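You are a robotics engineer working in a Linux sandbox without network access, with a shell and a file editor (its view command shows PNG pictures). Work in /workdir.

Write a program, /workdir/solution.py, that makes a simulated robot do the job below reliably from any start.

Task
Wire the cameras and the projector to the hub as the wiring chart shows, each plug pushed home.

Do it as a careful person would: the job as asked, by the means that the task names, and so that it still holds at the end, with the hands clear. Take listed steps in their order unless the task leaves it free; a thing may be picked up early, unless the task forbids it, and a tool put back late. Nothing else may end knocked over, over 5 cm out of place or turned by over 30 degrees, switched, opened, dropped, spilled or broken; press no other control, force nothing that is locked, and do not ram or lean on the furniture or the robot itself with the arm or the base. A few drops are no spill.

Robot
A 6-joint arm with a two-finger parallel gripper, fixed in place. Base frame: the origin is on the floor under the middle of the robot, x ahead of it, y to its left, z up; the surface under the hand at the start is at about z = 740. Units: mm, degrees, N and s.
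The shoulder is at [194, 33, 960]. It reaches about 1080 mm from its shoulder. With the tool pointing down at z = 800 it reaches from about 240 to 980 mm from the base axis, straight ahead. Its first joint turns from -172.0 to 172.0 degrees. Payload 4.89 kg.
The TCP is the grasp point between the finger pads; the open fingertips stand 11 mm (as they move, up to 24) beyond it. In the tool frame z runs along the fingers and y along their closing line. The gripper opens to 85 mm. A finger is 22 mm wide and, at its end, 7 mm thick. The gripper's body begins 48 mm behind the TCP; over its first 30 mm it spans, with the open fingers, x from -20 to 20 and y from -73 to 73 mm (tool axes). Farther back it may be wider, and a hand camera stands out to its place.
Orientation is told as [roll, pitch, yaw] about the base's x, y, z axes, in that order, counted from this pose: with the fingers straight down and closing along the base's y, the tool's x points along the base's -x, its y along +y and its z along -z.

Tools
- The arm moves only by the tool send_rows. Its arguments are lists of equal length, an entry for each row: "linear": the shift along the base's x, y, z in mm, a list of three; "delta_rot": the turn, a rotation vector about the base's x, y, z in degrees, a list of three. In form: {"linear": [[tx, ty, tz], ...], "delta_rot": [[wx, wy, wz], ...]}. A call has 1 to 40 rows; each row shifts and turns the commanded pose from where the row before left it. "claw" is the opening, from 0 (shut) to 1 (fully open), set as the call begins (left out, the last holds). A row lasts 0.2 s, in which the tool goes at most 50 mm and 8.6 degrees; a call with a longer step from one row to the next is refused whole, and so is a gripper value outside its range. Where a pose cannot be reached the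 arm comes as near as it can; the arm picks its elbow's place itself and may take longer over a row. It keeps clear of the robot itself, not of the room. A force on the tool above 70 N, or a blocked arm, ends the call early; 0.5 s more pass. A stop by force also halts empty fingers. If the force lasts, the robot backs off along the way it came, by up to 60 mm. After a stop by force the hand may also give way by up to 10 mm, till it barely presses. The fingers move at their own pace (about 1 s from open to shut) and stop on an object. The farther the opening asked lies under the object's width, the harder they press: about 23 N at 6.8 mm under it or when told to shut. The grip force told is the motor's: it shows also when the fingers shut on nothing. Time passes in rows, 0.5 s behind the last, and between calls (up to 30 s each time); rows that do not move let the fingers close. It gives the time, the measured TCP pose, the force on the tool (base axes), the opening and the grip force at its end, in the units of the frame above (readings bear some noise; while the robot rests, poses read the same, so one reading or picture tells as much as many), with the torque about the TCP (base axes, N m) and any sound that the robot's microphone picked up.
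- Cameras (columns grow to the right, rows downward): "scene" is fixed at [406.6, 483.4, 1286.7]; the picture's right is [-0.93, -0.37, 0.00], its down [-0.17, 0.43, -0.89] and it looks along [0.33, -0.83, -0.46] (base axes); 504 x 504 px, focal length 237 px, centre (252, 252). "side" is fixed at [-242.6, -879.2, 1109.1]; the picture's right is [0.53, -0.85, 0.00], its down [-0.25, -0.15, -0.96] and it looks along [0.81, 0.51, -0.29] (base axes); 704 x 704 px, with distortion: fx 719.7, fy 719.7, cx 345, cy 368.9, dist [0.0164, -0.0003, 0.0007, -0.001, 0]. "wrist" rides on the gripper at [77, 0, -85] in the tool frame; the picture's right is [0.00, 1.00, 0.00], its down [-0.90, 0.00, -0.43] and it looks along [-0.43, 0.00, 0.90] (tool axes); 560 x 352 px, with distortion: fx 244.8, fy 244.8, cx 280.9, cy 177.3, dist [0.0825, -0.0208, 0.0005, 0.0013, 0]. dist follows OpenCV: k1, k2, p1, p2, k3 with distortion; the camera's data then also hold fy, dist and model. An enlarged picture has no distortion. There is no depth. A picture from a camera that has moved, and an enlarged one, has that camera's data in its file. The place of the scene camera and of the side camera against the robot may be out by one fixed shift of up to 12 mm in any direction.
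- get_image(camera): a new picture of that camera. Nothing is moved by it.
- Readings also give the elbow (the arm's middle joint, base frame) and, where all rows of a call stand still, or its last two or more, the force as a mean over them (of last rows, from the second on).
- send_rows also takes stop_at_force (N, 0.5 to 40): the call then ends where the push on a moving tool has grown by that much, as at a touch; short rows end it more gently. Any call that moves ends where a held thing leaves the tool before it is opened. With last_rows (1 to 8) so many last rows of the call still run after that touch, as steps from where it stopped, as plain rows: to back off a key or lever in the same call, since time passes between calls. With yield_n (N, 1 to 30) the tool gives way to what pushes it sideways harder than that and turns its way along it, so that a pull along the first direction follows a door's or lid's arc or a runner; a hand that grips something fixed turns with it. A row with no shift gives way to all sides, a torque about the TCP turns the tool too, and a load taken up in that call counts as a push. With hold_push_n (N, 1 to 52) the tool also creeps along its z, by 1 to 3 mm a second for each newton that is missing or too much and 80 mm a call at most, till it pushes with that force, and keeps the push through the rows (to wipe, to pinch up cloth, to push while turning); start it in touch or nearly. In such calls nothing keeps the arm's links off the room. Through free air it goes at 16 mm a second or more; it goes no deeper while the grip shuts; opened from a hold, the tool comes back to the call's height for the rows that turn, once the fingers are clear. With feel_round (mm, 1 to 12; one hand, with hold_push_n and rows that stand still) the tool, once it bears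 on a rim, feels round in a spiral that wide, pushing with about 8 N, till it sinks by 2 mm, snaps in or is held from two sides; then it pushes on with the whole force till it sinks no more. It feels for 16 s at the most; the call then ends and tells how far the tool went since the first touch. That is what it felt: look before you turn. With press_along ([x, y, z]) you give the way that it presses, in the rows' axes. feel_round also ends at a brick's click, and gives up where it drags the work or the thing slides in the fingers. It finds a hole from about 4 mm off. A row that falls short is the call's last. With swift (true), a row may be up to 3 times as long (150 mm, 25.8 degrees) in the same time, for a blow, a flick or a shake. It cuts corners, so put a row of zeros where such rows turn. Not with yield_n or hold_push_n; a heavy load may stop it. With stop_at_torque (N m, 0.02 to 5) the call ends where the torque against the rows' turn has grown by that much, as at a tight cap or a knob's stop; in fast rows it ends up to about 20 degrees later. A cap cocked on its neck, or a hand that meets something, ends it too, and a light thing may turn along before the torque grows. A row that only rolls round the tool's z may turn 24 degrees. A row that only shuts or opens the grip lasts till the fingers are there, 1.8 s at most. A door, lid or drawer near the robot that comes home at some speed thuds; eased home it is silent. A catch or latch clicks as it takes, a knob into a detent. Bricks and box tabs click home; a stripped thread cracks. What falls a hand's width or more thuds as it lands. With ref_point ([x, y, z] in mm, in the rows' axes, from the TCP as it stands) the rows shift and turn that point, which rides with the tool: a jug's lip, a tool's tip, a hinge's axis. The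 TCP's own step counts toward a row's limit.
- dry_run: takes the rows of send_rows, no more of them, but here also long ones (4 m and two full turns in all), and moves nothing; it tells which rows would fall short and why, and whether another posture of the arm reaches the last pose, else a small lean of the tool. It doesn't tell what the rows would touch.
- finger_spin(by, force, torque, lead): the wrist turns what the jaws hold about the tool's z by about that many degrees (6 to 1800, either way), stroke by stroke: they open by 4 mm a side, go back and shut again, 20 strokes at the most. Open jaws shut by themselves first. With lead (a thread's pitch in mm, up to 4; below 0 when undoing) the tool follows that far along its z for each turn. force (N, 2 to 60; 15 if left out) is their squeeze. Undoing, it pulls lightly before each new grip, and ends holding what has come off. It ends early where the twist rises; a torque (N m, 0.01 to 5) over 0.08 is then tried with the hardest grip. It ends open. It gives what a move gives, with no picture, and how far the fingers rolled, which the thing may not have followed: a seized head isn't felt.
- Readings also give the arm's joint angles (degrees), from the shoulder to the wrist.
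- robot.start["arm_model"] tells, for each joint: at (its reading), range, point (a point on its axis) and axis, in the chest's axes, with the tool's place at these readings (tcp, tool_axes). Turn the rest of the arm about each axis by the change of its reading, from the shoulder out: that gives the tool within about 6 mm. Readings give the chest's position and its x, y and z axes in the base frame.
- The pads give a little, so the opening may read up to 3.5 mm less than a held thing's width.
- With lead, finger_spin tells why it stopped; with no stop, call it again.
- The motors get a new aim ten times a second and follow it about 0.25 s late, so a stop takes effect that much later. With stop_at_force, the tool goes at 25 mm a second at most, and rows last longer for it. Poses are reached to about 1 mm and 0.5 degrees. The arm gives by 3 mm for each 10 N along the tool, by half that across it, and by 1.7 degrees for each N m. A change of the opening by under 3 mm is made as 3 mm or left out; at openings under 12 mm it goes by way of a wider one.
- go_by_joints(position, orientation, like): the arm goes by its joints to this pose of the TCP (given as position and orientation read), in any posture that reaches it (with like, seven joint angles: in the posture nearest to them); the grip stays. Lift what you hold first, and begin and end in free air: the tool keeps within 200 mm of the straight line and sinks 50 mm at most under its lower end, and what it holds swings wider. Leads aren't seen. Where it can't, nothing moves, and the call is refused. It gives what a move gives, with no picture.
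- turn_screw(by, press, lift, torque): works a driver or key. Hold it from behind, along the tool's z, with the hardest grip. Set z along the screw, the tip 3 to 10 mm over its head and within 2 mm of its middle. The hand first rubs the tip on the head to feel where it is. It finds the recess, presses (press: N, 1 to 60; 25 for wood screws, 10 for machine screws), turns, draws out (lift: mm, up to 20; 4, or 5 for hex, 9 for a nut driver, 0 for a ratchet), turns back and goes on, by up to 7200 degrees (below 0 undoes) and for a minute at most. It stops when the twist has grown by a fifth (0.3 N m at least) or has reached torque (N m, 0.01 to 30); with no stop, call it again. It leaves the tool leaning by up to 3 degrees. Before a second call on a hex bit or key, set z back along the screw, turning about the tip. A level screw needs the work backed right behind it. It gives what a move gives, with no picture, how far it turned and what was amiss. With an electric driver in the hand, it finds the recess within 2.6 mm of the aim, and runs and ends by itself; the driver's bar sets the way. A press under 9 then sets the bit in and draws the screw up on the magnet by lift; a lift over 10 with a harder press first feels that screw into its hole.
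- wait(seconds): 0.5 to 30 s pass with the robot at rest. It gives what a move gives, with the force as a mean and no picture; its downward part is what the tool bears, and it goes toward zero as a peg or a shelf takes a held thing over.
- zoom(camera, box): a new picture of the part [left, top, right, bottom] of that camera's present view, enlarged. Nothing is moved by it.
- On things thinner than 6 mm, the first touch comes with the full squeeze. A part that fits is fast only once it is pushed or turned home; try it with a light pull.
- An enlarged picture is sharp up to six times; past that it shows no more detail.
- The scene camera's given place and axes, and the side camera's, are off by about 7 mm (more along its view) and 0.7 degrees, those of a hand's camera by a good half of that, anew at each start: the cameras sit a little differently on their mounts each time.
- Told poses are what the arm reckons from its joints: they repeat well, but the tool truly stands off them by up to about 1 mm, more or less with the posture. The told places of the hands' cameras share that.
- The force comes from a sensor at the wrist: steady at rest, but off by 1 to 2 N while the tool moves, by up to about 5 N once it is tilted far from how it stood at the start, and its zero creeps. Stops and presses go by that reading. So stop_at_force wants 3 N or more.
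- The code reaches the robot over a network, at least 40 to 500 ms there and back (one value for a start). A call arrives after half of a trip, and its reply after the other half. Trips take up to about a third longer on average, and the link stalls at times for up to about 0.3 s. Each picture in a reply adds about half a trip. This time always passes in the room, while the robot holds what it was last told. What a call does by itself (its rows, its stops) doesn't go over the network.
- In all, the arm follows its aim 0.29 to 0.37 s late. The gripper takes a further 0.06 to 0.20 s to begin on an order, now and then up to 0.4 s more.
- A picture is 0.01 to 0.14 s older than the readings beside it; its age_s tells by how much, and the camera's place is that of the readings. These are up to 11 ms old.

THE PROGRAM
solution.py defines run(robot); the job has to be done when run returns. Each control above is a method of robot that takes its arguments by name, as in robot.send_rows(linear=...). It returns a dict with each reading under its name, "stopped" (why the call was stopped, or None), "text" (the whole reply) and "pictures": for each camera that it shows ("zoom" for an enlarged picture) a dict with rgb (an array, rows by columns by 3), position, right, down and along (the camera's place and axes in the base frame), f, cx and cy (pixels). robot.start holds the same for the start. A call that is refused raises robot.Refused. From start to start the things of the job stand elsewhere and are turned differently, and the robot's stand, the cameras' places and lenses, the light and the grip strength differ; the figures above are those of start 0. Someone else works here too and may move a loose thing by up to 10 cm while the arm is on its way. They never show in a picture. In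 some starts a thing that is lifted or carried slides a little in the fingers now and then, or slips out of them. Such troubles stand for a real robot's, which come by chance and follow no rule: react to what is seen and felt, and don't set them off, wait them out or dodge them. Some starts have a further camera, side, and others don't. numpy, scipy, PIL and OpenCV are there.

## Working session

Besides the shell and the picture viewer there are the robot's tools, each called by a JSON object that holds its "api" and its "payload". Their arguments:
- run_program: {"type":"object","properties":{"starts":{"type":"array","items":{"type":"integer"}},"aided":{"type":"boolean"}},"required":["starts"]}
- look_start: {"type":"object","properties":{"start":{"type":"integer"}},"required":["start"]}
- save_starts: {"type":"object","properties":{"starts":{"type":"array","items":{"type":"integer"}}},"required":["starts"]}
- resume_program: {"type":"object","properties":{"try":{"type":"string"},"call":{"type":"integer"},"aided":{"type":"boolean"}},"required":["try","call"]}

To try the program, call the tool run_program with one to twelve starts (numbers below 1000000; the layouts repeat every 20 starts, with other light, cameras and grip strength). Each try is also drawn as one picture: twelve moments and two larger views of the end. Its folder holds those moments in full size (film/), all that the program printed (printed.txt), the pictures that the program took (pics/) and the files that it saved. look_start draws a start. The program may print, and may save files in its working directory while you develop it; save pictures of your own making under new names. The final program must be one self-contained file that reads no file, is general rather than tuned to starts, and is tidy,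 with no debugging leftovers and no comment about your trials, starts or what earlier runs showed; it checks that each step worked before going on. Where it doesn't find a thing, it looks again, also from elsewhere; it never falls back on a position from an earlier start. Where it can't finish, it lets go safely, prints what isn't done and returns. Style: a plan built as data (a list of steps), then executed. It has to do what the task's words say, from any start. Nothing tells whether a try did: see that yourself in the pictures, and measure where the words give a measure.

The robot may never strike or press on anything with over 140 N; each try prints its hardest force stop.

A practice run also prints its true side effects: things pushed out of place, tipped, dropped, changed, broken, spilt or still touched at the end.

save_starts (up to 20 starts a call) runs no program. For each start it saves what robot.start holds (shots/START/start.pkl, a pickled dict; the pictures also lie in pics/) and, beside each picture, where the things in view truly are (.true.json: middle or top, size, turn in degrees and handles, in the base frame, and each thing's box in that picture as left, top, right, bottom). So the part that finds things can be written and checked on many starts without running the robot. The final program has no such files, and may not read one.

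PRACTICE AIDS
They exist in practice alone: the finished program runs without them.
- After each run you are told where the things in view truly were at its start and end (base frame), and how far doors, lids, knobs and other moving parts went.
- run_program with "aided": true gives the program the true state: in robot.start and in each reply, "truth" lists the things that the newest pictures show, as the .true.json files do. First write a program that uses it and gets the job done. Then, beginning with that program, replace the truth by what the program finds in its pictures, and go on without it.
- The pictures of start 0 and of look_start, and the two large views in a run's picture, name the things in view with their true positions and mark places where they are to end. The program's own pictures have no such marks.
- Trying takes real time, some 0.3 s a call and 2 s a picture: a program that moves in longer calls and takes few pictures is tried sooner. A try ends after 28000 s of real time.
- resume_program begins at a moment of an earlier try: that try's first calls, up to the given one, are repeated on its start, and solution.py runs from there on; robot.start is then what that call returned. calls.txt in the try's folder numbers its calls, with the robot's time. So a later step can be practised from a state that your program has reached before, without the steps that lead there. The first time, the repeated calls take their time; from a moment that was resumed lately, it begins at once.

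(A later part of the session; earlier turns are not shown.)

{"api": "run_program", "payload": {"starts": [1,4,2,9]}}

```text
start 1: the program ran to its end; ended at 1479 s after 777 calls; force stops 0; side effects: none; picture: runs/012_start1/film.png
truly, at the start (base frame, mm): blue lead middle [275.0, -456.0, 743.0]; blue plug middle [356.0, -372.0, 745.0], turned -55.0 degrees; blue plug middle [382.0, -409.0, 745.0], turned -55.0 degrees; yellow lead middle [244.0, -727.0, 743.0]; yellow plug middle [319.0, -635.0, 745.0], turned -50.0 degrees; yellow plug middle [349.0, -670.0, 745.0], turned -50.0 degrees; white lead middle [433.0, -261.0, 743.0]; white plug middle [532.0, -199.0, 746.0], turned -69.0 degrees; white plug middle [549.0, -242.0, 746.0], turned -69.0 degrees; red lead middle [322.0, -582.0, 743.0]; red plug middle [354.0, -482.0, 746.0], turned -9.0 degrees; red plug middle [400.0, -489.0, 746.0], turned -9.0 degrees; green lead middle [465.0, -418.0, 743.0]; green plug middle [526.0, -317.0, 745.0], turned -46.0 degrees; green plug middle [558.0, -350.0, 745.0], turned -46.0 degrees; purple lead middle [56.0, -641.0, 743.0]
truly, at the end (base frame, mm): blue lead middle [493.0, -429.0, 766.0]; blue plug middle [645.0, -392.0, 785.0], turned -134.0 degrees; blue plug middle [452.0, -586.0, 785.0], turned -135.0 degrees; yellow lead middle [461.0, -454.0, 767.0]; yellow plug middle [620.0, -421.0, 785.0], turned -135.0 degrees; yellow plug middle [427.0, -615.0, 785.0], turned -135.0 degrees; white lead middle [405.0, -495.0, 763.0]; white plug middle [552.0, -486.0, 785.0], turned -135.0 degrees; white plug middle [398.0, -640.0, 785.0], turned -135.0 degrees; red lead middle [384.0, -516.0, 763.0]; red plug middle [521.0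, -517.0, 785.0], turned -134.0 degrees; red plug middle [371.0, -667.0, 785.0], turned -135.0 degrees; green lead middle [221.0, -666.0, 762.0]; green plug middle [344.0, -694.0, 785.0], turned -135.0 degrees; green plug middle [249.0, -788.0, 786.0], turned -135.0 degrees; purple lead middle [228.0, -705.0, 774.0]
blue lead: stopped in row 2: the force on the tool changed by as much as was asked; the commanded pose now lies on the row's line, as far along as the tool got
purple lead: the fingers shut to 0.0 mm instead of 4 mm
purple lead: stopped in row 3: the force on the tool changed by as much as was asked; the commanded pose now lies on the row's line, as far along as the tool got
12

start 4: the program ran to its end; ended at 1420 s after 826 calls; force stops 0; side effects: none; picture: runs/012_start4/film.png
truly, at the start (base frame, mm): blue lead middle [315.0, -411.0, 743.0]; blue plug middle [386.0, -318.0, 745.0], turned -48.0 degrees; blue plug middle [416.0, -353.0, 745.0], turned -49.0 degrees; yellow lead middle [262.0, -737.0, 743.0]; yellow plug middle [288.0, -621.0, 745.0], turned -24.0 degrees; yellow plug middle [330.0, -639.0, 745.0], turned -24.0 degrees; white lead middle [506.0, -222.0, 743.0]; white plug middle [584.0, -135.0, 746.0], turned -53.0 degrees; white plug middle [612.0, -171.0, 746.0], turned -53.0 degrees; red lead middle [393.0, -456.0, 743.0]; red plug middle [500.0, -408.0, 746.0], turned -78.0 degrees; red plug middle [510.0, -453.0, 746.0], turned -78.0 degrees; green lead middle [490.0, -343.0, 759.0]; green plug middle [570.0, -275.0, 745.0], turned -66.0 degrees; green plug middle [589.0, -317.0, 745.0], turned -66.0 degrees; purple lead middle [122.0, -609.0, 743.0]
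truly, at the end (base frame, mm): blue lead middle [558.0, -359.0, 773.0]; blue plug middle [716.0, -322.0, 785.0], turned -135.0 degrees; blue plug middle [523.0, -515.0, 785.0], turned -136.0 degrees; yellow lead middle [528.0, -384.0, 777.0]; yellow plug middle [691.0, -351.0, 785.0], turned -135.0 degrees; yellow plug middle [497.0, -544.0, 785.0], turned -135.0 degrees; white lead middle [475.0, -421.0, 771.0]; white plug middle [623.0, -415.0, 785.0], turned -135.0 degrees; white plug middle [469.0, -569.0, 785.0], turned -135.0 degrees; red lead middle [444.0, -455.0, 770.0]; red plug middle [592.0, -447.0, 785.0], turned -134.0 degrees; red plug middle [442.0, -596.0, 785.0], turned -135.0 degrees; green lead middle [504.0, -361.0, 754.0]; green plug middle [574.0, -280.0, 750.0], turned -65.0 degrees; green plug middle [595.0, -320.0, 749.0], turned -68.0 degrees; purple lead middle [263.0, -621.0, 764.0]
green lead: the fingers shut to 6.6 mm instead of 4 mm
green lead: the green lead cannot be taken anywhere
green lead: the green lead cannot be taken anywhere
green lead: the green lead cannot be taken anywhere
green lead: the fingers shut to 6.6 mm instead of 4 mm
green lead: the green lead cannot be taken anywhere
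green lead: the green lead cannot be taken anywhere
green lead: the green lead cannot be taken anywhere
the green lead is not plugged in at both ends
10

start 2: the program ran to its end; ended at 1524 s after 790 calls; force stops 0; side effects: none; picture: runs/012_start2/film.png
truly, at the start (base frame, mm): blue lead middle [446.0, -477.0, 743.0]; blue plug middle [463.0, -355.0, 745.0], turned -17.0 degrees; blue plug middle [504.0, -385.0, 745.0], turned -14.0 degrees; yellow lead middle [346.0, -692.0, 743.0]; yellow plug middle [429.0, -606.0, 745.0], turned -55.0 degrees; yellow plug middle [456.0, -644.0, 745.0], turned -55.0 degrees; white lead middle [659.0, -265.0, 743.0]; white plug middle [695.0, -155.0, 746.0], turned -28.0 degrees; white plug middle [735.0, -176.0, 746.0], turned -28.0 degrees; red lead middle [450.0, -559.0, 756.0]; red plug middle [535.0, -481.0, 746.0], turned 169.0 degrees; red plug middle [562.0, -533.0, 746.0], turned -49.0 degrees; green lead middle [631.0, -343.0, 744.0]; green plug middle [730.0, -280.0, 746.0], turned -68.0 degrees; green plug middle [744.0, -321.0, 745.0], turned -65.0 degrees; purple lead middle [209.0, -703.0, 742.0]
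truly, at the end (base frame, mm): blue lead middle [662.0, -398.0, 762.0]; blue plug middle [822.0, -357.0, 785.0], turned -135.0 degrees; blue plug middle [629.0, -551.0, 785.0], turned -135.0 degrees; yellow lead middle [638.0, -419.0, 765.0]; yellow plug middle [797.0, -386.0, 785.0], turned -135.0 degrees; yellow plug middle [603.0, -579.0, 785.0], turned -135.0 degrees; white lead middle [583.0, -458.0, 762.0]; white plug middle [729.0, -450.0, 785.0], turned -135.0 degrees; white plug middle [575.0, -604.0, 785.0], turned -136.0 degrees; red lead middle [628.0, -443.0, 770.0]; red plug middle [698.0, -482.0, 785.0], turned -52.0 degrees; red plug middle [669.0, -507.0, 747.0], turned 169.0 degrees; green lead middle [399.0, -628.0, 763.0]; green plug middle [521.0, -658.0, 785.0], turned -135.0 degrees; green plug middle [426.0, -753.0, 785.0], turned -135.0 degrees; purple lead middle [370.0, -655.0, 764.0]
red lead: the red lead cannot be taken anywhere
red lead: the red lead cannot be taken anywhere
red lead: the red lead cannot be taken anywhere
red lead: the red lead cannot be taken anywhere
red lead: the red lead cannot be taken anywhere
the red lead is not plugged in at both ends
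11

start 9: the program ran to its end; ended at 1564 s after 872 calls; force stops 0; side effects: none; picture: runs/012_start9/film.png
truly, at the start (base frame, mm): blue lead middle [323.0, -538.0, 743.0]; blue plug middle [408.0, -457.0, 745.0], turned -58.0 degrees; blue plug middle [432.0, -496.0, 745.0], turned -58.0 degrees; yellow lead middle [251.0, -857.0, 743.0]; yellow plug middle [280.0, -741.0, 745.0], turned -25.0 degrees; yellow plug middle [322.0, -761.0, 745.0], turned -25.0 degrees; white lead middle [553.0, -422.0, 743.0]; white plug middle [552.0, -305.0, 746.0], turned -11.0 degrees; white plug middle [597.0, -313.0, 746.0], turned -11.0 degrees; red lead middle [455.0, -648.0, 743.0]; red plug middle [464.0, -531.0, 746.0], turned -16.0 degrees; red plug middle [509.0, -543.0, 746.0], turned -16.0 degrees; green lead middle [569.0, -521.0, 744.0]; green plug middle [637.0, -439.0, 745.0], turned -53.0 degrees; green plug middle [664.0, -476.0, 745.0], turned -53.0 degrees; purple lead middle [147.0, -686.0, 743.0]
truly, at the end (base frame, mm): blue lead middle [595.0, -463.0, 764.0]; blue plug middle [752.0, -428.0, 785.0], turned -134.0 degrees; blue plug middle [558.0, -621.0, 786.0], turned -136.0 degrees; yellow lead middle [567.0, -489.0, 767.0]; yellow plug middle [726.0, -456.0, 785.0], turned -135.0 degrees; yellow plug middle [533.0, -650.0, 785.0], turned -135.0 degrees; white lead middle [511.0, -529.0, 764.0]; white plug middle [658.0, -521.0, 785.0], turned -135.0 degrees; white plug middle [504.0, -675.0, 785.0], turned -136.0 degrees; red lead middle [483.0, -557.0, 764.0]; red plug middle [627.0, -552.0, 785.0], turned -135.0 degrees; red plug middle [477.0, -702.0, 785.0], turned -135.0 degrees; green lead middle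 [576.0, -530.0, 743.0]; green plug middle [638.0, -440.0, 745.0], turned -48.0 degrees; green plug middle [665.0, -475.0, 745.0], turned -47.0 degrees; purple lead middle [323.0, -774.0, 767.0]
purple lead: the fingers shut to 0.0 mm instead of 4 mm
green lead: the green lead cannot be taken anywhere
green lead: the green lead cannot be taken anywhere
green lead: the green lead cannot be taken anywhere
green lead: the green lead cannot be taken anywhere
green lead: the green lead cannot be taken anywhere
green lead: the green lead cannot be taken anywhere
green lead: the green lead cannot be taken anywhere
green lead: the green lead cannot be taken anywhere
the green lead is not plugged in at both ends
10
```

```bash
cd /workdir; ls; ls dev dev/parts runs | head -100; wc -l dev/parts/*.py
```

```text
dev
pics
runs
shots
solution.py
start0
dev:
base.py
build.sh
geo.py
ld.py
m1.py
m2.py
m3.py
maps.py
mont.py
parts
t_rig.py
v1.py
v2.py
v3.py
v4.py
v5.py
v6.py
v7.py
x_collect.py
x_debug.py
x_hang.py
x_run1.py

dev/parts:
10_head.py
20_arm.py
30_rig.py
40_leads.py
50_hand.py
60_survey.py
65_eyes.py
70_bench.py

runs:
002_start0
003_start0
004_start0
005_start0
006_start0
007_start9
008_start1
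008_start19
009_start12
009_start18
009_start2
009_start23
009_start4
009_start6
009_start7
009_start9
010_start1
010_start2
010_start4
010_start9
011_start0
011_start2
012_start1
012_start2
012_start4
012_start9
  165 dev/parts/10_head.py
  135 dev/parts/20_arm.py
  136 dev/parts/30_rig.py
  297 dev/parts/40_leads.py
   72 dev/parts/50_hand.py
   87 dev/parts/60_survey.py
  113 dev/parts/65_eyes.py
  299 dev/parts/70_bench.py
 1304 total
```

```bash
cd /workdir; cat dev/parts/10_head.py dev/parts/20_arm.py
```

```text
"""Wire the scan rig: plug six leads into the cameras, the projector and the hub.

The hand camera finds the rig, calibrates itself on the sockets and finds the plugs.
A plan of steps is then built from the wiring chart and carried out.
Units are mm, degrees and N; places are in the base frame unless said otherwise.
"""
from collections import Counter, namedtuple
from dataclasses import dataclass, replace
from functools import lru_cache

import cv2
import numpy as np
from scipy import ndimage
from scipy.optimize import least_squares
from scipy.sparse.csgraph import dijkstra
from scipy.spatial.distance import cdist
from scipy.spatial.transform import Rotation

# ---------------------------------------------------------------- the job

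# The wiring chart: lead, device socket, hub socket.
CHART = [
    ("blue", "CAMERA A DATA", "HUB DATA A"),
    ("yellow", "CAMERA A SYNC", "HUB SYNC A"),
    ("white", "PROJECTOR VIDEO", "HUB VIDEO"),
    ("red", "PROJECTOR POWER", "HUB POWER"),
    ("green", "CAMERA B DATA", "HUB DATA B"),
    ("purple", "CAMERA B SYNC", "HUB SYNC B"),
]

# A kind of plug: its body's width and height, its metal tip's length, width and height.
Kind = namedtuple("Kind", "width height tip tip_width tip_height")
DATA, VIDEO = Kind(17, 11, 8.5, 12, 4.5), Kind(20, 12, 8.5, 14, 4.5)
POWER, SYNC = Kind(12, 12, 9, 5.5, 5.5), Kind(11, 11, 14, 3.5, 3.5)
KIND = {"blue": DATA, "green": DATA, "white": VIDEO, "red": POWER, "yellow": SYNC, "purple": SYNC}
BODY, SLEEVE, CORD, CORD_WIDTH = 28.0, 9.0, 380.0, 4.0

# The rig as it is built. Rig axes: x into the sockets, y along the rail to the left, z up.
SOCKET_Y = {
    "CAMERA B SYNC": -134, "CAMERA B DATA": -96,
    "HUB SYNC B": 0, "HUB DATA B": 38, "HUB POWER": 76,
    "HUB VIDEO": 114, "HUB SYNC A": 152, "HUB DATA A": 190,
    "PROJECTOR POWER": 288, "PROJECTOR VIDEO": 332,
    "CAMERA A SYNC": 426, "CAMERA A DATA": 464,
}
SOCKET_LEAD = {name: lead for lead, *ends in CHART for name in ends}
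SOCKET_KIND = {name: KIND[lead] for name, lead in SOCKET_LEAD.items()}
# Housings: right end, left end, depth.
HOUSINGS = [(-153, -77, 56), (-30, 220, 66), (256, 364, 76), (407, 483, 56)]
SOCKET_HEIGHT, HOUSING_HEIGHT = 45.0, 78.0
RIG_MIDDLE = 165.0
TABLE_Z = 740.0

# ---------------------------------------------------------------- geometry

UP = np.array([0.0, 0.0, 1.0])
TOOL_DOWN = np.diag([-1.0, 1.0, -1.0])


class Trouble(Exception):
    """A step did not work out."""


def wrap(angle):
    return (angle + 180.0) % 360.0 - 180.0


def heading(yaw):
    return np.array([np.cos(np.radians(yaw)), np.sin(np.radians(yaw)), 0.0])


def yaw_of(vector):
    return float(np.degrees(np.arctan2(vector[1], vector[0])))


def unit(vector):
    return vector / max(np.linalg.norm(vector), 1e-9)


def lattice(*spans):
    """All combinations of the values in the spans, as points."""
    return np.stack(np.meshgrid(*spans, indexing="ij"), -1).reshape(-1, len(spans))


def turned(roll, pitch, yaw):
    return Rotation.from_euler("xyz", [roll, pitch, yaw], degrees=True).as_matrix()


class View:
    """A picture with its camera. `mount` corrects the told camera: shift and turn in its own axes."""

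    def __init__(self, picture, mount=None):
        self.picture = picture
        self.rgb = np.ascontiguousarray(picture["rgb"])
        self.size = np.array(self.rgb.shape[1::-1])
        self.focal = np.array([picture["f"], picture.get("fy", picture["f"])], float)
        self.centre = np.array([picture["cx"], picture["cy"]], float) - 0.5
        self.dist = np.array(picture.get("dist", np.zeros(5)), float)
        self.origin = np.array(picture["position"], float)
        self.axes = np.array([picture["right"], picture["down"], picture["along"]], float)
        if mount is not None:
            self.origin = self.origin + mount[:3] @ self.axes
            self.axes = Rotation.from_rotvec(mount[3:], degrees=True).as_matrix() @ self.axes

    def project(self, points):
        """Pixels of points; what lies behind or far beside the camera lands outside the picture."""
        local = (np.asarray(points, float) - self.origin) @ self.axes.T
        depth = np.maximum(local[..., 2], 1e-3)
        x, y = local[..., 0] / depth, local[..., 1] / depth
        k1, k2, p1, p2, k3 = self.dist
        r2 = np.minimum(x * x + y * y, 3.0)
        gain = 1 + r2 * (k1 + r2 * (k2 + r2 * k3))
        x, y = np.clip(x, -9, 9), np.clip(y, -9, 9)
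        u = x * gain + 2 * p1 * x * y + p2 * (r2 + 2 * x * x)
        v = y * gain + 2 * p2 * x * y + p1 * (r2 + 2 * y * y)
        return np.stack([u, v], -1) * self.focal + self.centre

    def rays(self, pixels):
        flat = ((np.asarray(pixels, float) - self.centre) / self.focal).reshape(-1, 1, 2)
        flat = cv2.undistortPoints(flat, np.eye(3), self.dist).reshape(-1, 2)
        return np.c_[flat, np.ones(len(flat))] @ self.axes

    def on_plane(self, pixels, point, normal=UP):
        rays = self.rays(pixels)
        return self.origin + rays * ((point - self.origin) @ normal / (rays @ normal))[:, None]

    def sample(self, image, points, how=cv2.INTER_LINEAR):
        """The values of an image of this view at a grid of points; 0 outside the picture."""
        pixels = self.project(points).astype(np.float32)
        return cv2.remap(image, pixels[..., 0], pixels[..., 1], how)

    def free_of_hand(self):
        """1 where the open hand does not show in a picture of the hand camera, else 0."""
        u, v = np.meshgrid(*((np.arange(n) - c) / f for n, c, f in zip(self.size, self.centre, self.focal)))
        side = np.abs(u)
        finger = (v > 0.13) & (side > 0.33) & (v > 0.85 * (side - 0.45))
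        return (~(finger | (v > 0.62))).astype(np.float32)


@dataclass
class Rig:
    """Where the rig stands: the hub's rightmost socket and the way into the sockets."""
    origin: np.ndarray
    yaw: float

    @property
    def axes(self):
        return turned(0, 0, self.yaw)

    @property
    def table(self):
        return self.origin[2] - SOCKET_HEIGHT

    def to_base(self, points):
        return self.origin + np.asarray(points, float) @ self.axes.T

    def from_base(self, points):
        return (np.asarray(points, float) - self.origin) @ self.axes

    def above_table(self, x, y, height):
        return self.to_base([x, y, height - SOCKET_HEIGHT])

    def socket(self, name):
        return self.to_base([0, SOCKET_Y[name], 0])


# ---------------------------------------------------------------- the arm

# A pose of the tool. The yaw is not wrapped, so that it tells how far the wrist is wound.
# At no roll and pitch the fingers point down and the camera looks along the yaw.
Pose = namedtuple("Pose", "position yaw pitch roll", defaults=(0.0, 0.0))
NEUTRAL = Pose(np.zeros(3), 0.0)

# How far the arm stretches from shoulder to wrist, and where the wrist is from the TCP.
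ARM_LENGTH, WRIST_BACK, WRIST_UP = 790.0, 100.0, 242.0
FINGER_REACH = 24.0
FULL_OPENING = 85.0
TRAVEL, CARRY, CREEP = 45.0, 20.0, 3.0  # mm in a row


def tool_axes(pose):
    return turned(pose.roll, pose.pitch, pose.yaw) @ TOOL_DOWN


class Arm:
    """Moves the tool to poses and takes pictures with the hand camera."""

    def __init__(self, robot):
        self.robot = robot
        self.reply = robot.start
        self.mount = np.zeros(6)
        model = robot.start["arm_model"]
        chest = np.array(robot.start["chest position"], float)
        self.pivot = chest + model["point"][0]
        self.offset = float((np.array(model["tcp"]) - model["point"][0]) @ model["axis"][1])
        self.wrist_range = model["range"][-1]
        self.aim = self.pose

    @property
    def pose(self):
        """The measured pose."""
        roll, pitch, yaw = self.reply["orientation"]
        winding = self.reply["joint angles"][0] - self.reply["joint angles"][-1]
        return Pose(np.array(self.reply["position"], float), winding + wrap(yaw - winding), pitch, roll)

    @property
    def force(self):
        return np.array(self.reply["contact_force"], float)

    @property
    def opening(self):
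        return self.reply["grip_width"]

    def wound(self, position, yaw):
        """The nearest yaw that the wrist can take at that place."""
        out = (position - self.pivot)[:2]
        shoulder = yaw_of(out) - np.degrees(np.arcsin(min(1.0, self.offset / np.linalg.norm(out))))
        low, high = self.wrist_range
        return float(shoulder - np.clip(wrap(shoulder - yaw), low + 4, high - 4))

    def within_reach(self, position):
        """The position, lowered as far as is needed for the arm to get there with the fingers down."""
        out = np.sqrt(max(np.sum((position - self.pivot)[:2] ** 2) - self.offset ** 2, 0.0)) - WRIST_BACK
        ceiling = self.pivot[2] - WRIST_UP + np.sqrt(max(ARM_LENGTH ** 2 - out ** 2, 0.0))
        return np.r_[position[:2], min(position[2], ceiling)]

    def move(self, *poses, step=TRAVEL, opening=None, guard=None):
        """Goes through the poses. Returns False if it was stopped, as by a push of `guard` N."""
        rows, last = [], self.aim
        for pose in poses:
            start, end = (np.r_[p.position, p.yaw, p.pitch, p.roll] for p in (last, pose))
            turn = np.abs(end - start)[3:].sum() / (8.0 if step >= TRAVEL else 5.0)
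            count = int(np.ceil(max(np.linalg.norm((end - start)[:3]) / step, turn, 1)))
            rows += [Pose(row[:3], *row[3:]) for row in np.linspace(start, end, count + 1)[1:]]
            last = pose
        options = {}
        if opening is not None:
            options["claw"] = float(np.clip(opening / FULL_OPENING, 0, 1))
        if guard is not None:
            options["stop_at_force"] = guard
        for first in range(0, len(rows), 40):
            chunk = [self.aim] + rows[first:first + 40]
            pairs = list(zip(chunk, chunk[1:]))
            turns = [Rotation.from_matrix(tool_axes(b) @ tool_axes(a).T) for a, b in pairs]
            self.reply = self.robot.send_rows(
                linear=[(b.position - a.position).tolist() for a, b in pairs],
                delta_rot=[turn.as_rotvec(degrees=True).tolist() for turn in turns], **options)
            self.aim = chunk[-1]
            short = np.linalg.norm(self.pose.position - self.aim.position) > 16 or abs(self.pose.yaw - self.aim.yaw) > 4
            if self.reply["stopped"] or short:
                self.aim = self.pose
                return False
        return True

    def go(self, *poses, **options):
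        """A move that has to get there."""
        if not self.move(*poses, **options):
            raise Trouble(self.reply["stopped"] or "the arm fell short")

    def shifted(self, shift):
        return self.aim._replace(position=self.aim.position + shift)

    def settle(self, pose, run_up):
        """Comes to a pose by a short run-up, and takes out what the arm misses it by when it comes that way."""
        aim = pose
        for _ in range(3):
            self.go(aim._replace(position=aim.position - run_up), aim, step=CREEP)
            self.rest()
            miss = pose.position - self.pose.position
            if np.linalg.norm(np.cross(miss, run_up)) < 0.35 * np.linalg.norm(run_up):
                break
            aim = aim._replace(position=aim.position + np.clip(miss, -2, 2))

    def rest(self):
        self.reply = self.robot.wait(seconds=0.5)

    def grip(self, opening):
        """Opens or shuts the fingers and waits for them."""
        self.move(self.aim, opening=opening)
        self.rest()

    def look(self, box=None):
        """A picture of the hand camera, or of a part of it."""
        if box is None:
            return View(self.robot.get_image(camera="wrist")["pictures"]["wrist"], self.mount)
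        reply = self.robot.zoom(camera="wrist", box=[int(round(edge)) for edge in box])
        return View(reply["pictures"]["zoom"], self.mount)

    def look_at(self, point, width):
        """An enlarged picture, `width` mm across, of a point in sight of the hand camera."""
        start = self.robot.start
        before, now = turned(*start["orientation"]) @ TOOL_DOWN, tool_axes(self.pose)
        camera = View(start["pictures"]["wrist"], self.mount)
        as_at_start = np.array(start["position"]) + before @ now.T @ (point - self.pose.position)
        depth = (as_at_start - camera.origin) @ camera.axes[2]
        half = np.clip(camera.focal[0] * width / depth, camera.size[0] / 6, camera.size[0]) / 2
        half = half * camera.size / camera.size[0]
        middle = np.clip(camera.project(as_at_start), half, camera.size - half)
        return self.look([*(middle - half), *(middle + half)])
```

```bash
cd /workdir; cat dev/parts/70_bench.py
```

```text
# ---------------------------------------------------------------- handling the leads

CARRY_HEIGHT = 100.0
CORD_PULL, HOME_PUSH = 5.0, 38.0
SEATED_GAP = 1.2
# Offsets (left, up) at which a socket is tried.
PROBES = [(0, 0), (0, 1.3), (0, -1.3), (0.9, 0), (-0.9, 0), (0, 2.6), (0, -2.6)]


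class Bench:
    """The work at the rig. Its public methods are the steps of the plan."""

    def __init__(self, robot):
        self.arm = Arm(robot)
        self.rig = None
        self.scout = None
        self.way_back = []
        self.tries = Counter()

    # ---- taking and letting go

    def has_room(self, grasp):
        return clearance(self.rig, grasp.pose, grasp.opening, self.scout.filled) > 2.5

    def plug_grasp(self, plug, sights):
        """The best way to take a loose plug that nothing stands in, or None."""
        grasps = plug_grasps(self.rig, plug, self.arm.wound(plug.middle, plug.yaw))
        return next((grasp for grasp in grasps if self.has_room(grasp) and crowding(sights, grasp) < 0.002), None)

    def take(self, grasp):
        """Goes down along the fingers and shuts them. Returns the table's height as they felt it."""
        arm, table = self.arm, self.rig.table
        along = tool_axes(grasp.pose)[:, 2]

        def short_by(distance):
            return grasp.pose._replace(position=grasp.pose.position - distance * along)

        def left():
            arm.rest()
            return (grasp.pose.position - arm.pose.position) @ along

        arm.go(short_by((grasp.pose.position[2] - arm.aim.position[2]) / along[2]), opening=grasp.opening)
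        arm.move(short_by(3.0), guard=6.0)
        if left() > 6.5:
            raise Trouble("something is in the fingers' way")
        if hand_points(grasp.pose, grasp.opening)[:, 2].min() > table + 1.5:
            arm.go(grasp.pose)
        elif not arm.move(short_by(-3.0), step=0.7, guard=4.0):
            arm.go(short_by(left() + (1.0 if grasp.width > CORD_WIDTH else 0.0)))
            felt = hand_points(arm.aim, grasp.opening)[:, 2].min() - 1.0
            table = felt if abs(felt - table) < 1.5 else table
        arm.grip(0.0)
        if not grasp.width - 3.0 < arm.opening < grasp.width + 2.0:
            raise Trouble(f"the fingers shut to {arm.opening:.1f} mm instead of {grasp.width:.0f} mm")
        self.way_back = [arm.aim._replace(position=arm.aim.position - along)]
        return table

    def pick(self, plug, grasp):
        """Takes a plug. Returns it as it is held."""
        plug = replace(plug, front=plug.front + (self.take(grasp) - self.rig.table) * UP)
        held = plug.carried(self.arm.pose, NEUTRAL)
        return Plug(plug.lead, held.front * [1, 0, 1], 0.0, held.pitch)

    def carry(self, *poses):
        """Moves what is held through the poses, without pulling hard on its cord."""
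        for pose in poses:
            pose = pose._replace(position=self.arm.within_reach(pose.position))
            self.way_back.append(self.arm.aim)
            if not self.arm.move(pose, step=CARRY, guard=CORD_PULL):
                raise Trouble(self.arm.reply["stopped"] or "the arm fell short")

    def let_go(self):
        """Opens the fingers a little and draws them out."""
        arm = self.arm
        self.way_back = []
        arm.grip(min(max(arm.opening + 7.0, 13.0), FULL_OPENING))
        arm.move(arm.shifted(-50 * tool_axes(arm.aim)[:, 2]), guard=8.0)

    def put_back(self):
        """After a trouble: takes what is still held back to where it came from, and lets go."""
        if self.arm.opening > 1.0:
            for pose in self.way_back[::-1]:
                self.arm.move(pose, step=CARRY, guard=CORD_PULL + 3)
        self.let_go()

    # ---- moving a lead about

    def tether(self, lead):
        """Where the cord leaves the lead's seated plug, or None if both ends are loose."""
        names = [name for name in self.scout.filled if SOCKET_LEAD[name] == lead]
        return self.scout.seated(names[0]).to_base([-BODY - SLEEVE, 0, 0]) if names else None

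    def free_spot(self, lead, anchor, near, far, favoured):
        """The place on the table with most room, between `near` and `far` from an anchor."""
        table = self.scout.table
        distance = np.linalg.norm((table.places - anchor)[..., :2], axis=-1)
        score = np.minimum(table.room(lead), 65.0) - 0.3 * np.abs(distance - np.clip(distance, near, far))
        score -= 0.06 * np.linalg.norm(table.places - favoured, axis=-1)
        return table.places[np.unravel_index(score.argmax(), score.shape)]

    def rising(self, height):
        """The pose straight over the hand's present place."""
        return Pose(np.r_[self.arm.aim.position[:2], self.rig.table + height], self.arm.aim.yaw)

    def relocate(self, lead, length, roll=0.0):
        """Lays the loose plug on a free spot. The lead is held `length` mm of cord away from that plug."""
        arm, rig, here = self.arm, self.rig, self.arm.aim.position
        tether = self.tether(lead)
        if tether is None:
            anchor, slack = self.scout.table.places[self.scout.table.mask(lead) > 0].mean(0), np.inf
            spot = self.free_spot(lead, anchor, 60, 220, here)
        else:
            anchor, slack = tether, CORD - length - 25
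            spot = self.free_spot(lead, anchor, 170, 290, here)
        yaw = arm.wound(spot, yaw_of(spot - anchor))
        ahead = (length + BODY / 2 if length else 0.0) * heading(yaw)

        def over(point, height):
            point = np.r_[point[:2], rig.table + FINGER_REACH + height]
            point = anchor + unit(point - anchor) * min(np.linalg.norm(point - anchor), max(slack, 60.0))
            x, y, z = rig.from_base(point)
            return rig.to_base([min(x, -75.0), y, z])

        high = min(length, 110.0) + 70.0
        end = Pose(np.r_[over(spot - ahead, 3.0)[:2], rig.table + FINGER_REACH + 3.0], yaw)
        if roll:
            end = end._replace(roll=max((roll, -roll), key=lambda r: min(clearance(rig, end._replace(roll=r), 25.0), 30)))
            end = end._replace(position=spot - tool_axes(end)[:, 2] * FINGER_REACH)
            end = end._replace(position=end.position + UP * (rig.table + 3 - hand_points(end, 20.0)[:, 2].min()))
        self.carry(self.rising(CARRY_HEIGHT), Pose(over(here, high), arm.aim.yaw), Pose(over(spot - ahead / 3, high), yaw),
                   end._replace(position=end.position + 40 * UP))
        arm.move(end, guard=CORD_PULL)
        self.let_go()

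    def cord_holds(self, lead, rough):
        """Places on the cord, best first, as (length to the loose plug, point, yaw toward it)."""
        points, yaws = self.scout.table.cord(lead)
        tether = self.tether(lead)
        if not len(points):
            return []
        if rough is not None:
            lengths = lengths_along(points, rough.to_base([-BODY - SLEEVE, 0, 0])) + SLEEVE
        else:
            lengths = lengths_along(points, points.mean(0) if tether is None else tether)
            lengths = lengths[lengths < CORD].max(initial=0.0) + 30 - lengths
        holds = []
        for length, point, yaw in zip(lengths, points, yaws):
            nearby = np.linalg.norm(points - point, axis=1) < 12
            backward = (lengths[nearby] - length) @ (points[nearby] - point) @ heading(yaw) > 0
            if 20 < length < CORD - 70:
                holds.append((length, point, yaw + 180 * backward))
        wanted = (35, 80, 130)[self.tries[lead] % 3]
        return sorted(holds, key=lambda hold: abs(hold[0] - wanted))

    def pull_out(self, lead, rough):
        """Frees a plug that cannot be taken where it lies, by moving it by its cord."""
        arm, rig, scout, looked = self.arm, self.rig, self.scout, []
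        for length, point, yaw in self.cord_holds(lead, rough):
            grasp = cord_grasp(rig, point, arm.wound(point, yaw))
            if len(looked) == 4 or any(np.linalg.norm(point - other) < 25 for other in looked) \
                    or not (cord_is_clear(scout.table, lead, grasp) and self.has_room(grasp)):
                continue
            looked.append(point)
            close = TableMap(rig, [scout.from_above(point, grasp.pose.yaw)])
            for place, way in sorted(zip(*close.cord(lead)), key=lambda entry: np.linalg.norm(entry[0] - point))[:8]:
                grasp = cord_grasp(rig, place, arm.wound(place, yaw + wrap(2 * (way - yaw)) / 2))
                if cord_is_clear(close, lead, grasp) and self.has_room(grasp):
                    self.take(grasp)
                    return self.relocate(lead, length)
        raise Trouble(f"the {lead} lead cannot be taken anywhere")

    # ---- plugging in

    def bring(self, held, name, other, trailing):
        """Carries the held plug to just in front of its socket.

        `other` is the lead's other socket. `trailing` is its other plug if that is to stay where it lies.
        """
        arm, rig, lead = self.arm, self.rig, held.lead
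        yaw = arm.wound(rig.socket(name), rig.yaw)
        front = Pose(rig.above_table(-100.0, SOCKET_Y[name], CARRY_HEIGHT), yaw)
        start, tether = self.rising(CARRY_HEIGHT), self.tether(lead)
        if tether is not None:
            way = [Pose(place, turn) for place, turn in zip(np.linspace(start.position, front.position, 5),
                                                            np.linspace(start.yaw, yaw, 5))]
            for pose in way[1:-1]:
                x, y, _ = rig.from_base(pose.position)
                out = np.linalg.norm((pose.position - tether)[:2])
                pose.position[:] = rig.above_table(min(x, -100), y, np.clip(np.sqrt(max(270 ** 2 - out ** 2, 0)), CARRY_HEIGHT, 200))
        elif trailing is not None:
            way = [start, front]
        else:
            side = np.sign(SOCKET_Y[other] - SOCKET_Y[name])
            spot = self.free_spot(lead, rig.socket(name), 270, 360, rig.above_table(-200, SOCKET_Y[name] + 260 * side, 0))
            onward = unit((front.position - spot) * [1, 1, 0])
            course = yaw + wrap(yaw_of(onward) - yaw)
            top = np.r_[(spot + 45 * onward)[:2], rig.table + CORD + 75]
            way = [start, Pose(np.r_[(0.6 * start.position + 0.4 * top)[:2], top[2]], (start.yaw + course) / 2),
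                   Pose(top, course), Pose(top - 50 * UP, course),
                   Pose(0.4 * top + 0.6 * front.position + 45 * UP, course), front]
        before = pose_for(held, self.scout.seated(name, held.kind.tip + 8), yaw)
        self.carry(*way, before._replace(position=before.position + rig.axes @ [-10, 0, 25]), before)

    def insert(self, held, name):
        """Puts the held plug into the socket before it and pushes it home."""
        arm, rig, tip, inward = self.arm, self.rig, held.kind.tip, self.rig.axes[:, 0]
        arm.rest()
        held, view = self.scout.in_hand(held)
        socket, seen = self.scout.seated(name), find_socket(view, rig, name, 2.5)
        if seen is not None:
            socket = replace(socket, front=seen)

        def depth():
            arm.rest()
            return rig.from_base(held.carried(NEUTRAL, arm.pose).front)[0] + tip

        for offset in PROBES:
            arm.settle(pose_for(held, socket.nudged(np.r_[-2.5 - tip, offset, 0, 0, 0]), arm.aim.yaw), 3.0 * inward)
            arm.move(arm.shifted(7.0 * inward), step=1.5, guard=14.0)
            if depth() > 2.0:
                return self.push_home(tip - depth())
        raise Trouble(f"the plug does not enter {name}")

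    def push_home(self, distance):
        """Pushes the held plug on by a distance and firmly against the housing, and eases off."""
        arm = self.arm
        self.way_back = []
        arm.move(arm.shifted((distance + 9.0) * self.rig.axes[:, 0]), step=2.0, guard=HOME_PUSH)
        arm.rest()
        arm.go(arm.aim._replace(position=arm.pose.position - 0.5 * self.rig.axes[:, 0]))

    def loose_ends(self, lead, sockets):
        """Pairs the loose plugs with the free sockets so that the cord needs no twist, the longer way first."""
        free = sorted(set(sockets) - self.scout.filled, key=SOCKET_Y.get)
        plugs = self.scout.table.plugs(lead)[:len(free)]
        if len(plugs) == 2:
            left = heading(plugs[0].yaw + 90) + heading(plugs[1].yaw + 90)
            plugs.sort(key=lambda plug: plug.middle @ left)
        return sorted(zip(plugs, free), key=lambda end: -np.linalg.norm(end[0].middle - self.rig.socket(end[1])))

    def plug_in(self, lead, sockets):
        """Plugs in one loose end of a lead or, if none can be taken, moves it to where it can be."""
        scout = self.scout
        scout.survey()
        ends = self.loose_ends(lead, sockets)
        for index, (rough, name) in list(enumerate(ends))[::-1 if self.tries[lead] % 2 else 1]:
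            plug, sights = scout.inspect(rough)
            grasp = plug and self.plug_grasp(plug, sights)
            if not grasp:
                continue
            held = self.pick(plug, grasp)
            if plug.on_edge:
                return self.relocate(lead, 0.0, 50.0 * (-1) ** self.tries[lead])
            trailing = ends[1][0] if index == 0 and len(ends) == 2 else None
            if trailing is not None and np.linalg.norm(trailing.middle - self.rig.socket(name)) > 330:
                trailing = None
            self.bring(held, name, next(other for other in sockets if other != name), trailing)
            self.insert(held, name)
            self.let_go()
            return self.check(name)
        self.pull_out(lead, ends[self.tries[lead] % len(ends)][0] if ends else None)

    # ---- the steps of the plan

    def find_rig(self):
        self.rig = locate_rig(self.arm)
        self.scout = Scout(self.arm, self.rig)

    def connect(self, lead, sockets):
        """Plugs in both ends of a lead."""
        for _ in range(8):
            count = len(self.scout.filled)
            if set(sockets) <= self.scout.filled:
                return
            try:
                self.plug_in(lead, sockets)
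            except Trouble as trouble:
                print(f"{lead} lead: {trouble}")
                self.put_back()
            self.tries[lead] = 0 if len(self.scout.filled) > count else self.tries[lead] + 1
        raise Trouble(f"the {lead} lead is not plugged in at both ends")

    def check(self, name):
        """Sees that a plug is home, and pushes it again if it stands out."""
        scout = self.scout
        scout.filled.discard(name)
        for _ in range(3):
            gap = scout.gap(name)
            if gap is None:
                raise Trouble(f"there is no plug in {name}")
            if gap < SEATED_GAP:
                return scout.filled.add(name)
            plug = scout.seated(name, gap)
            self.take(next(plug_grasps(self.rig, plug, self.arm.aim.yaw))._replace(opening=plug.kind.width + 7.0))
            self.push_home(gap)
            self.let_go()
        raise Trouble(f"the plug in {name} does not go home")
```

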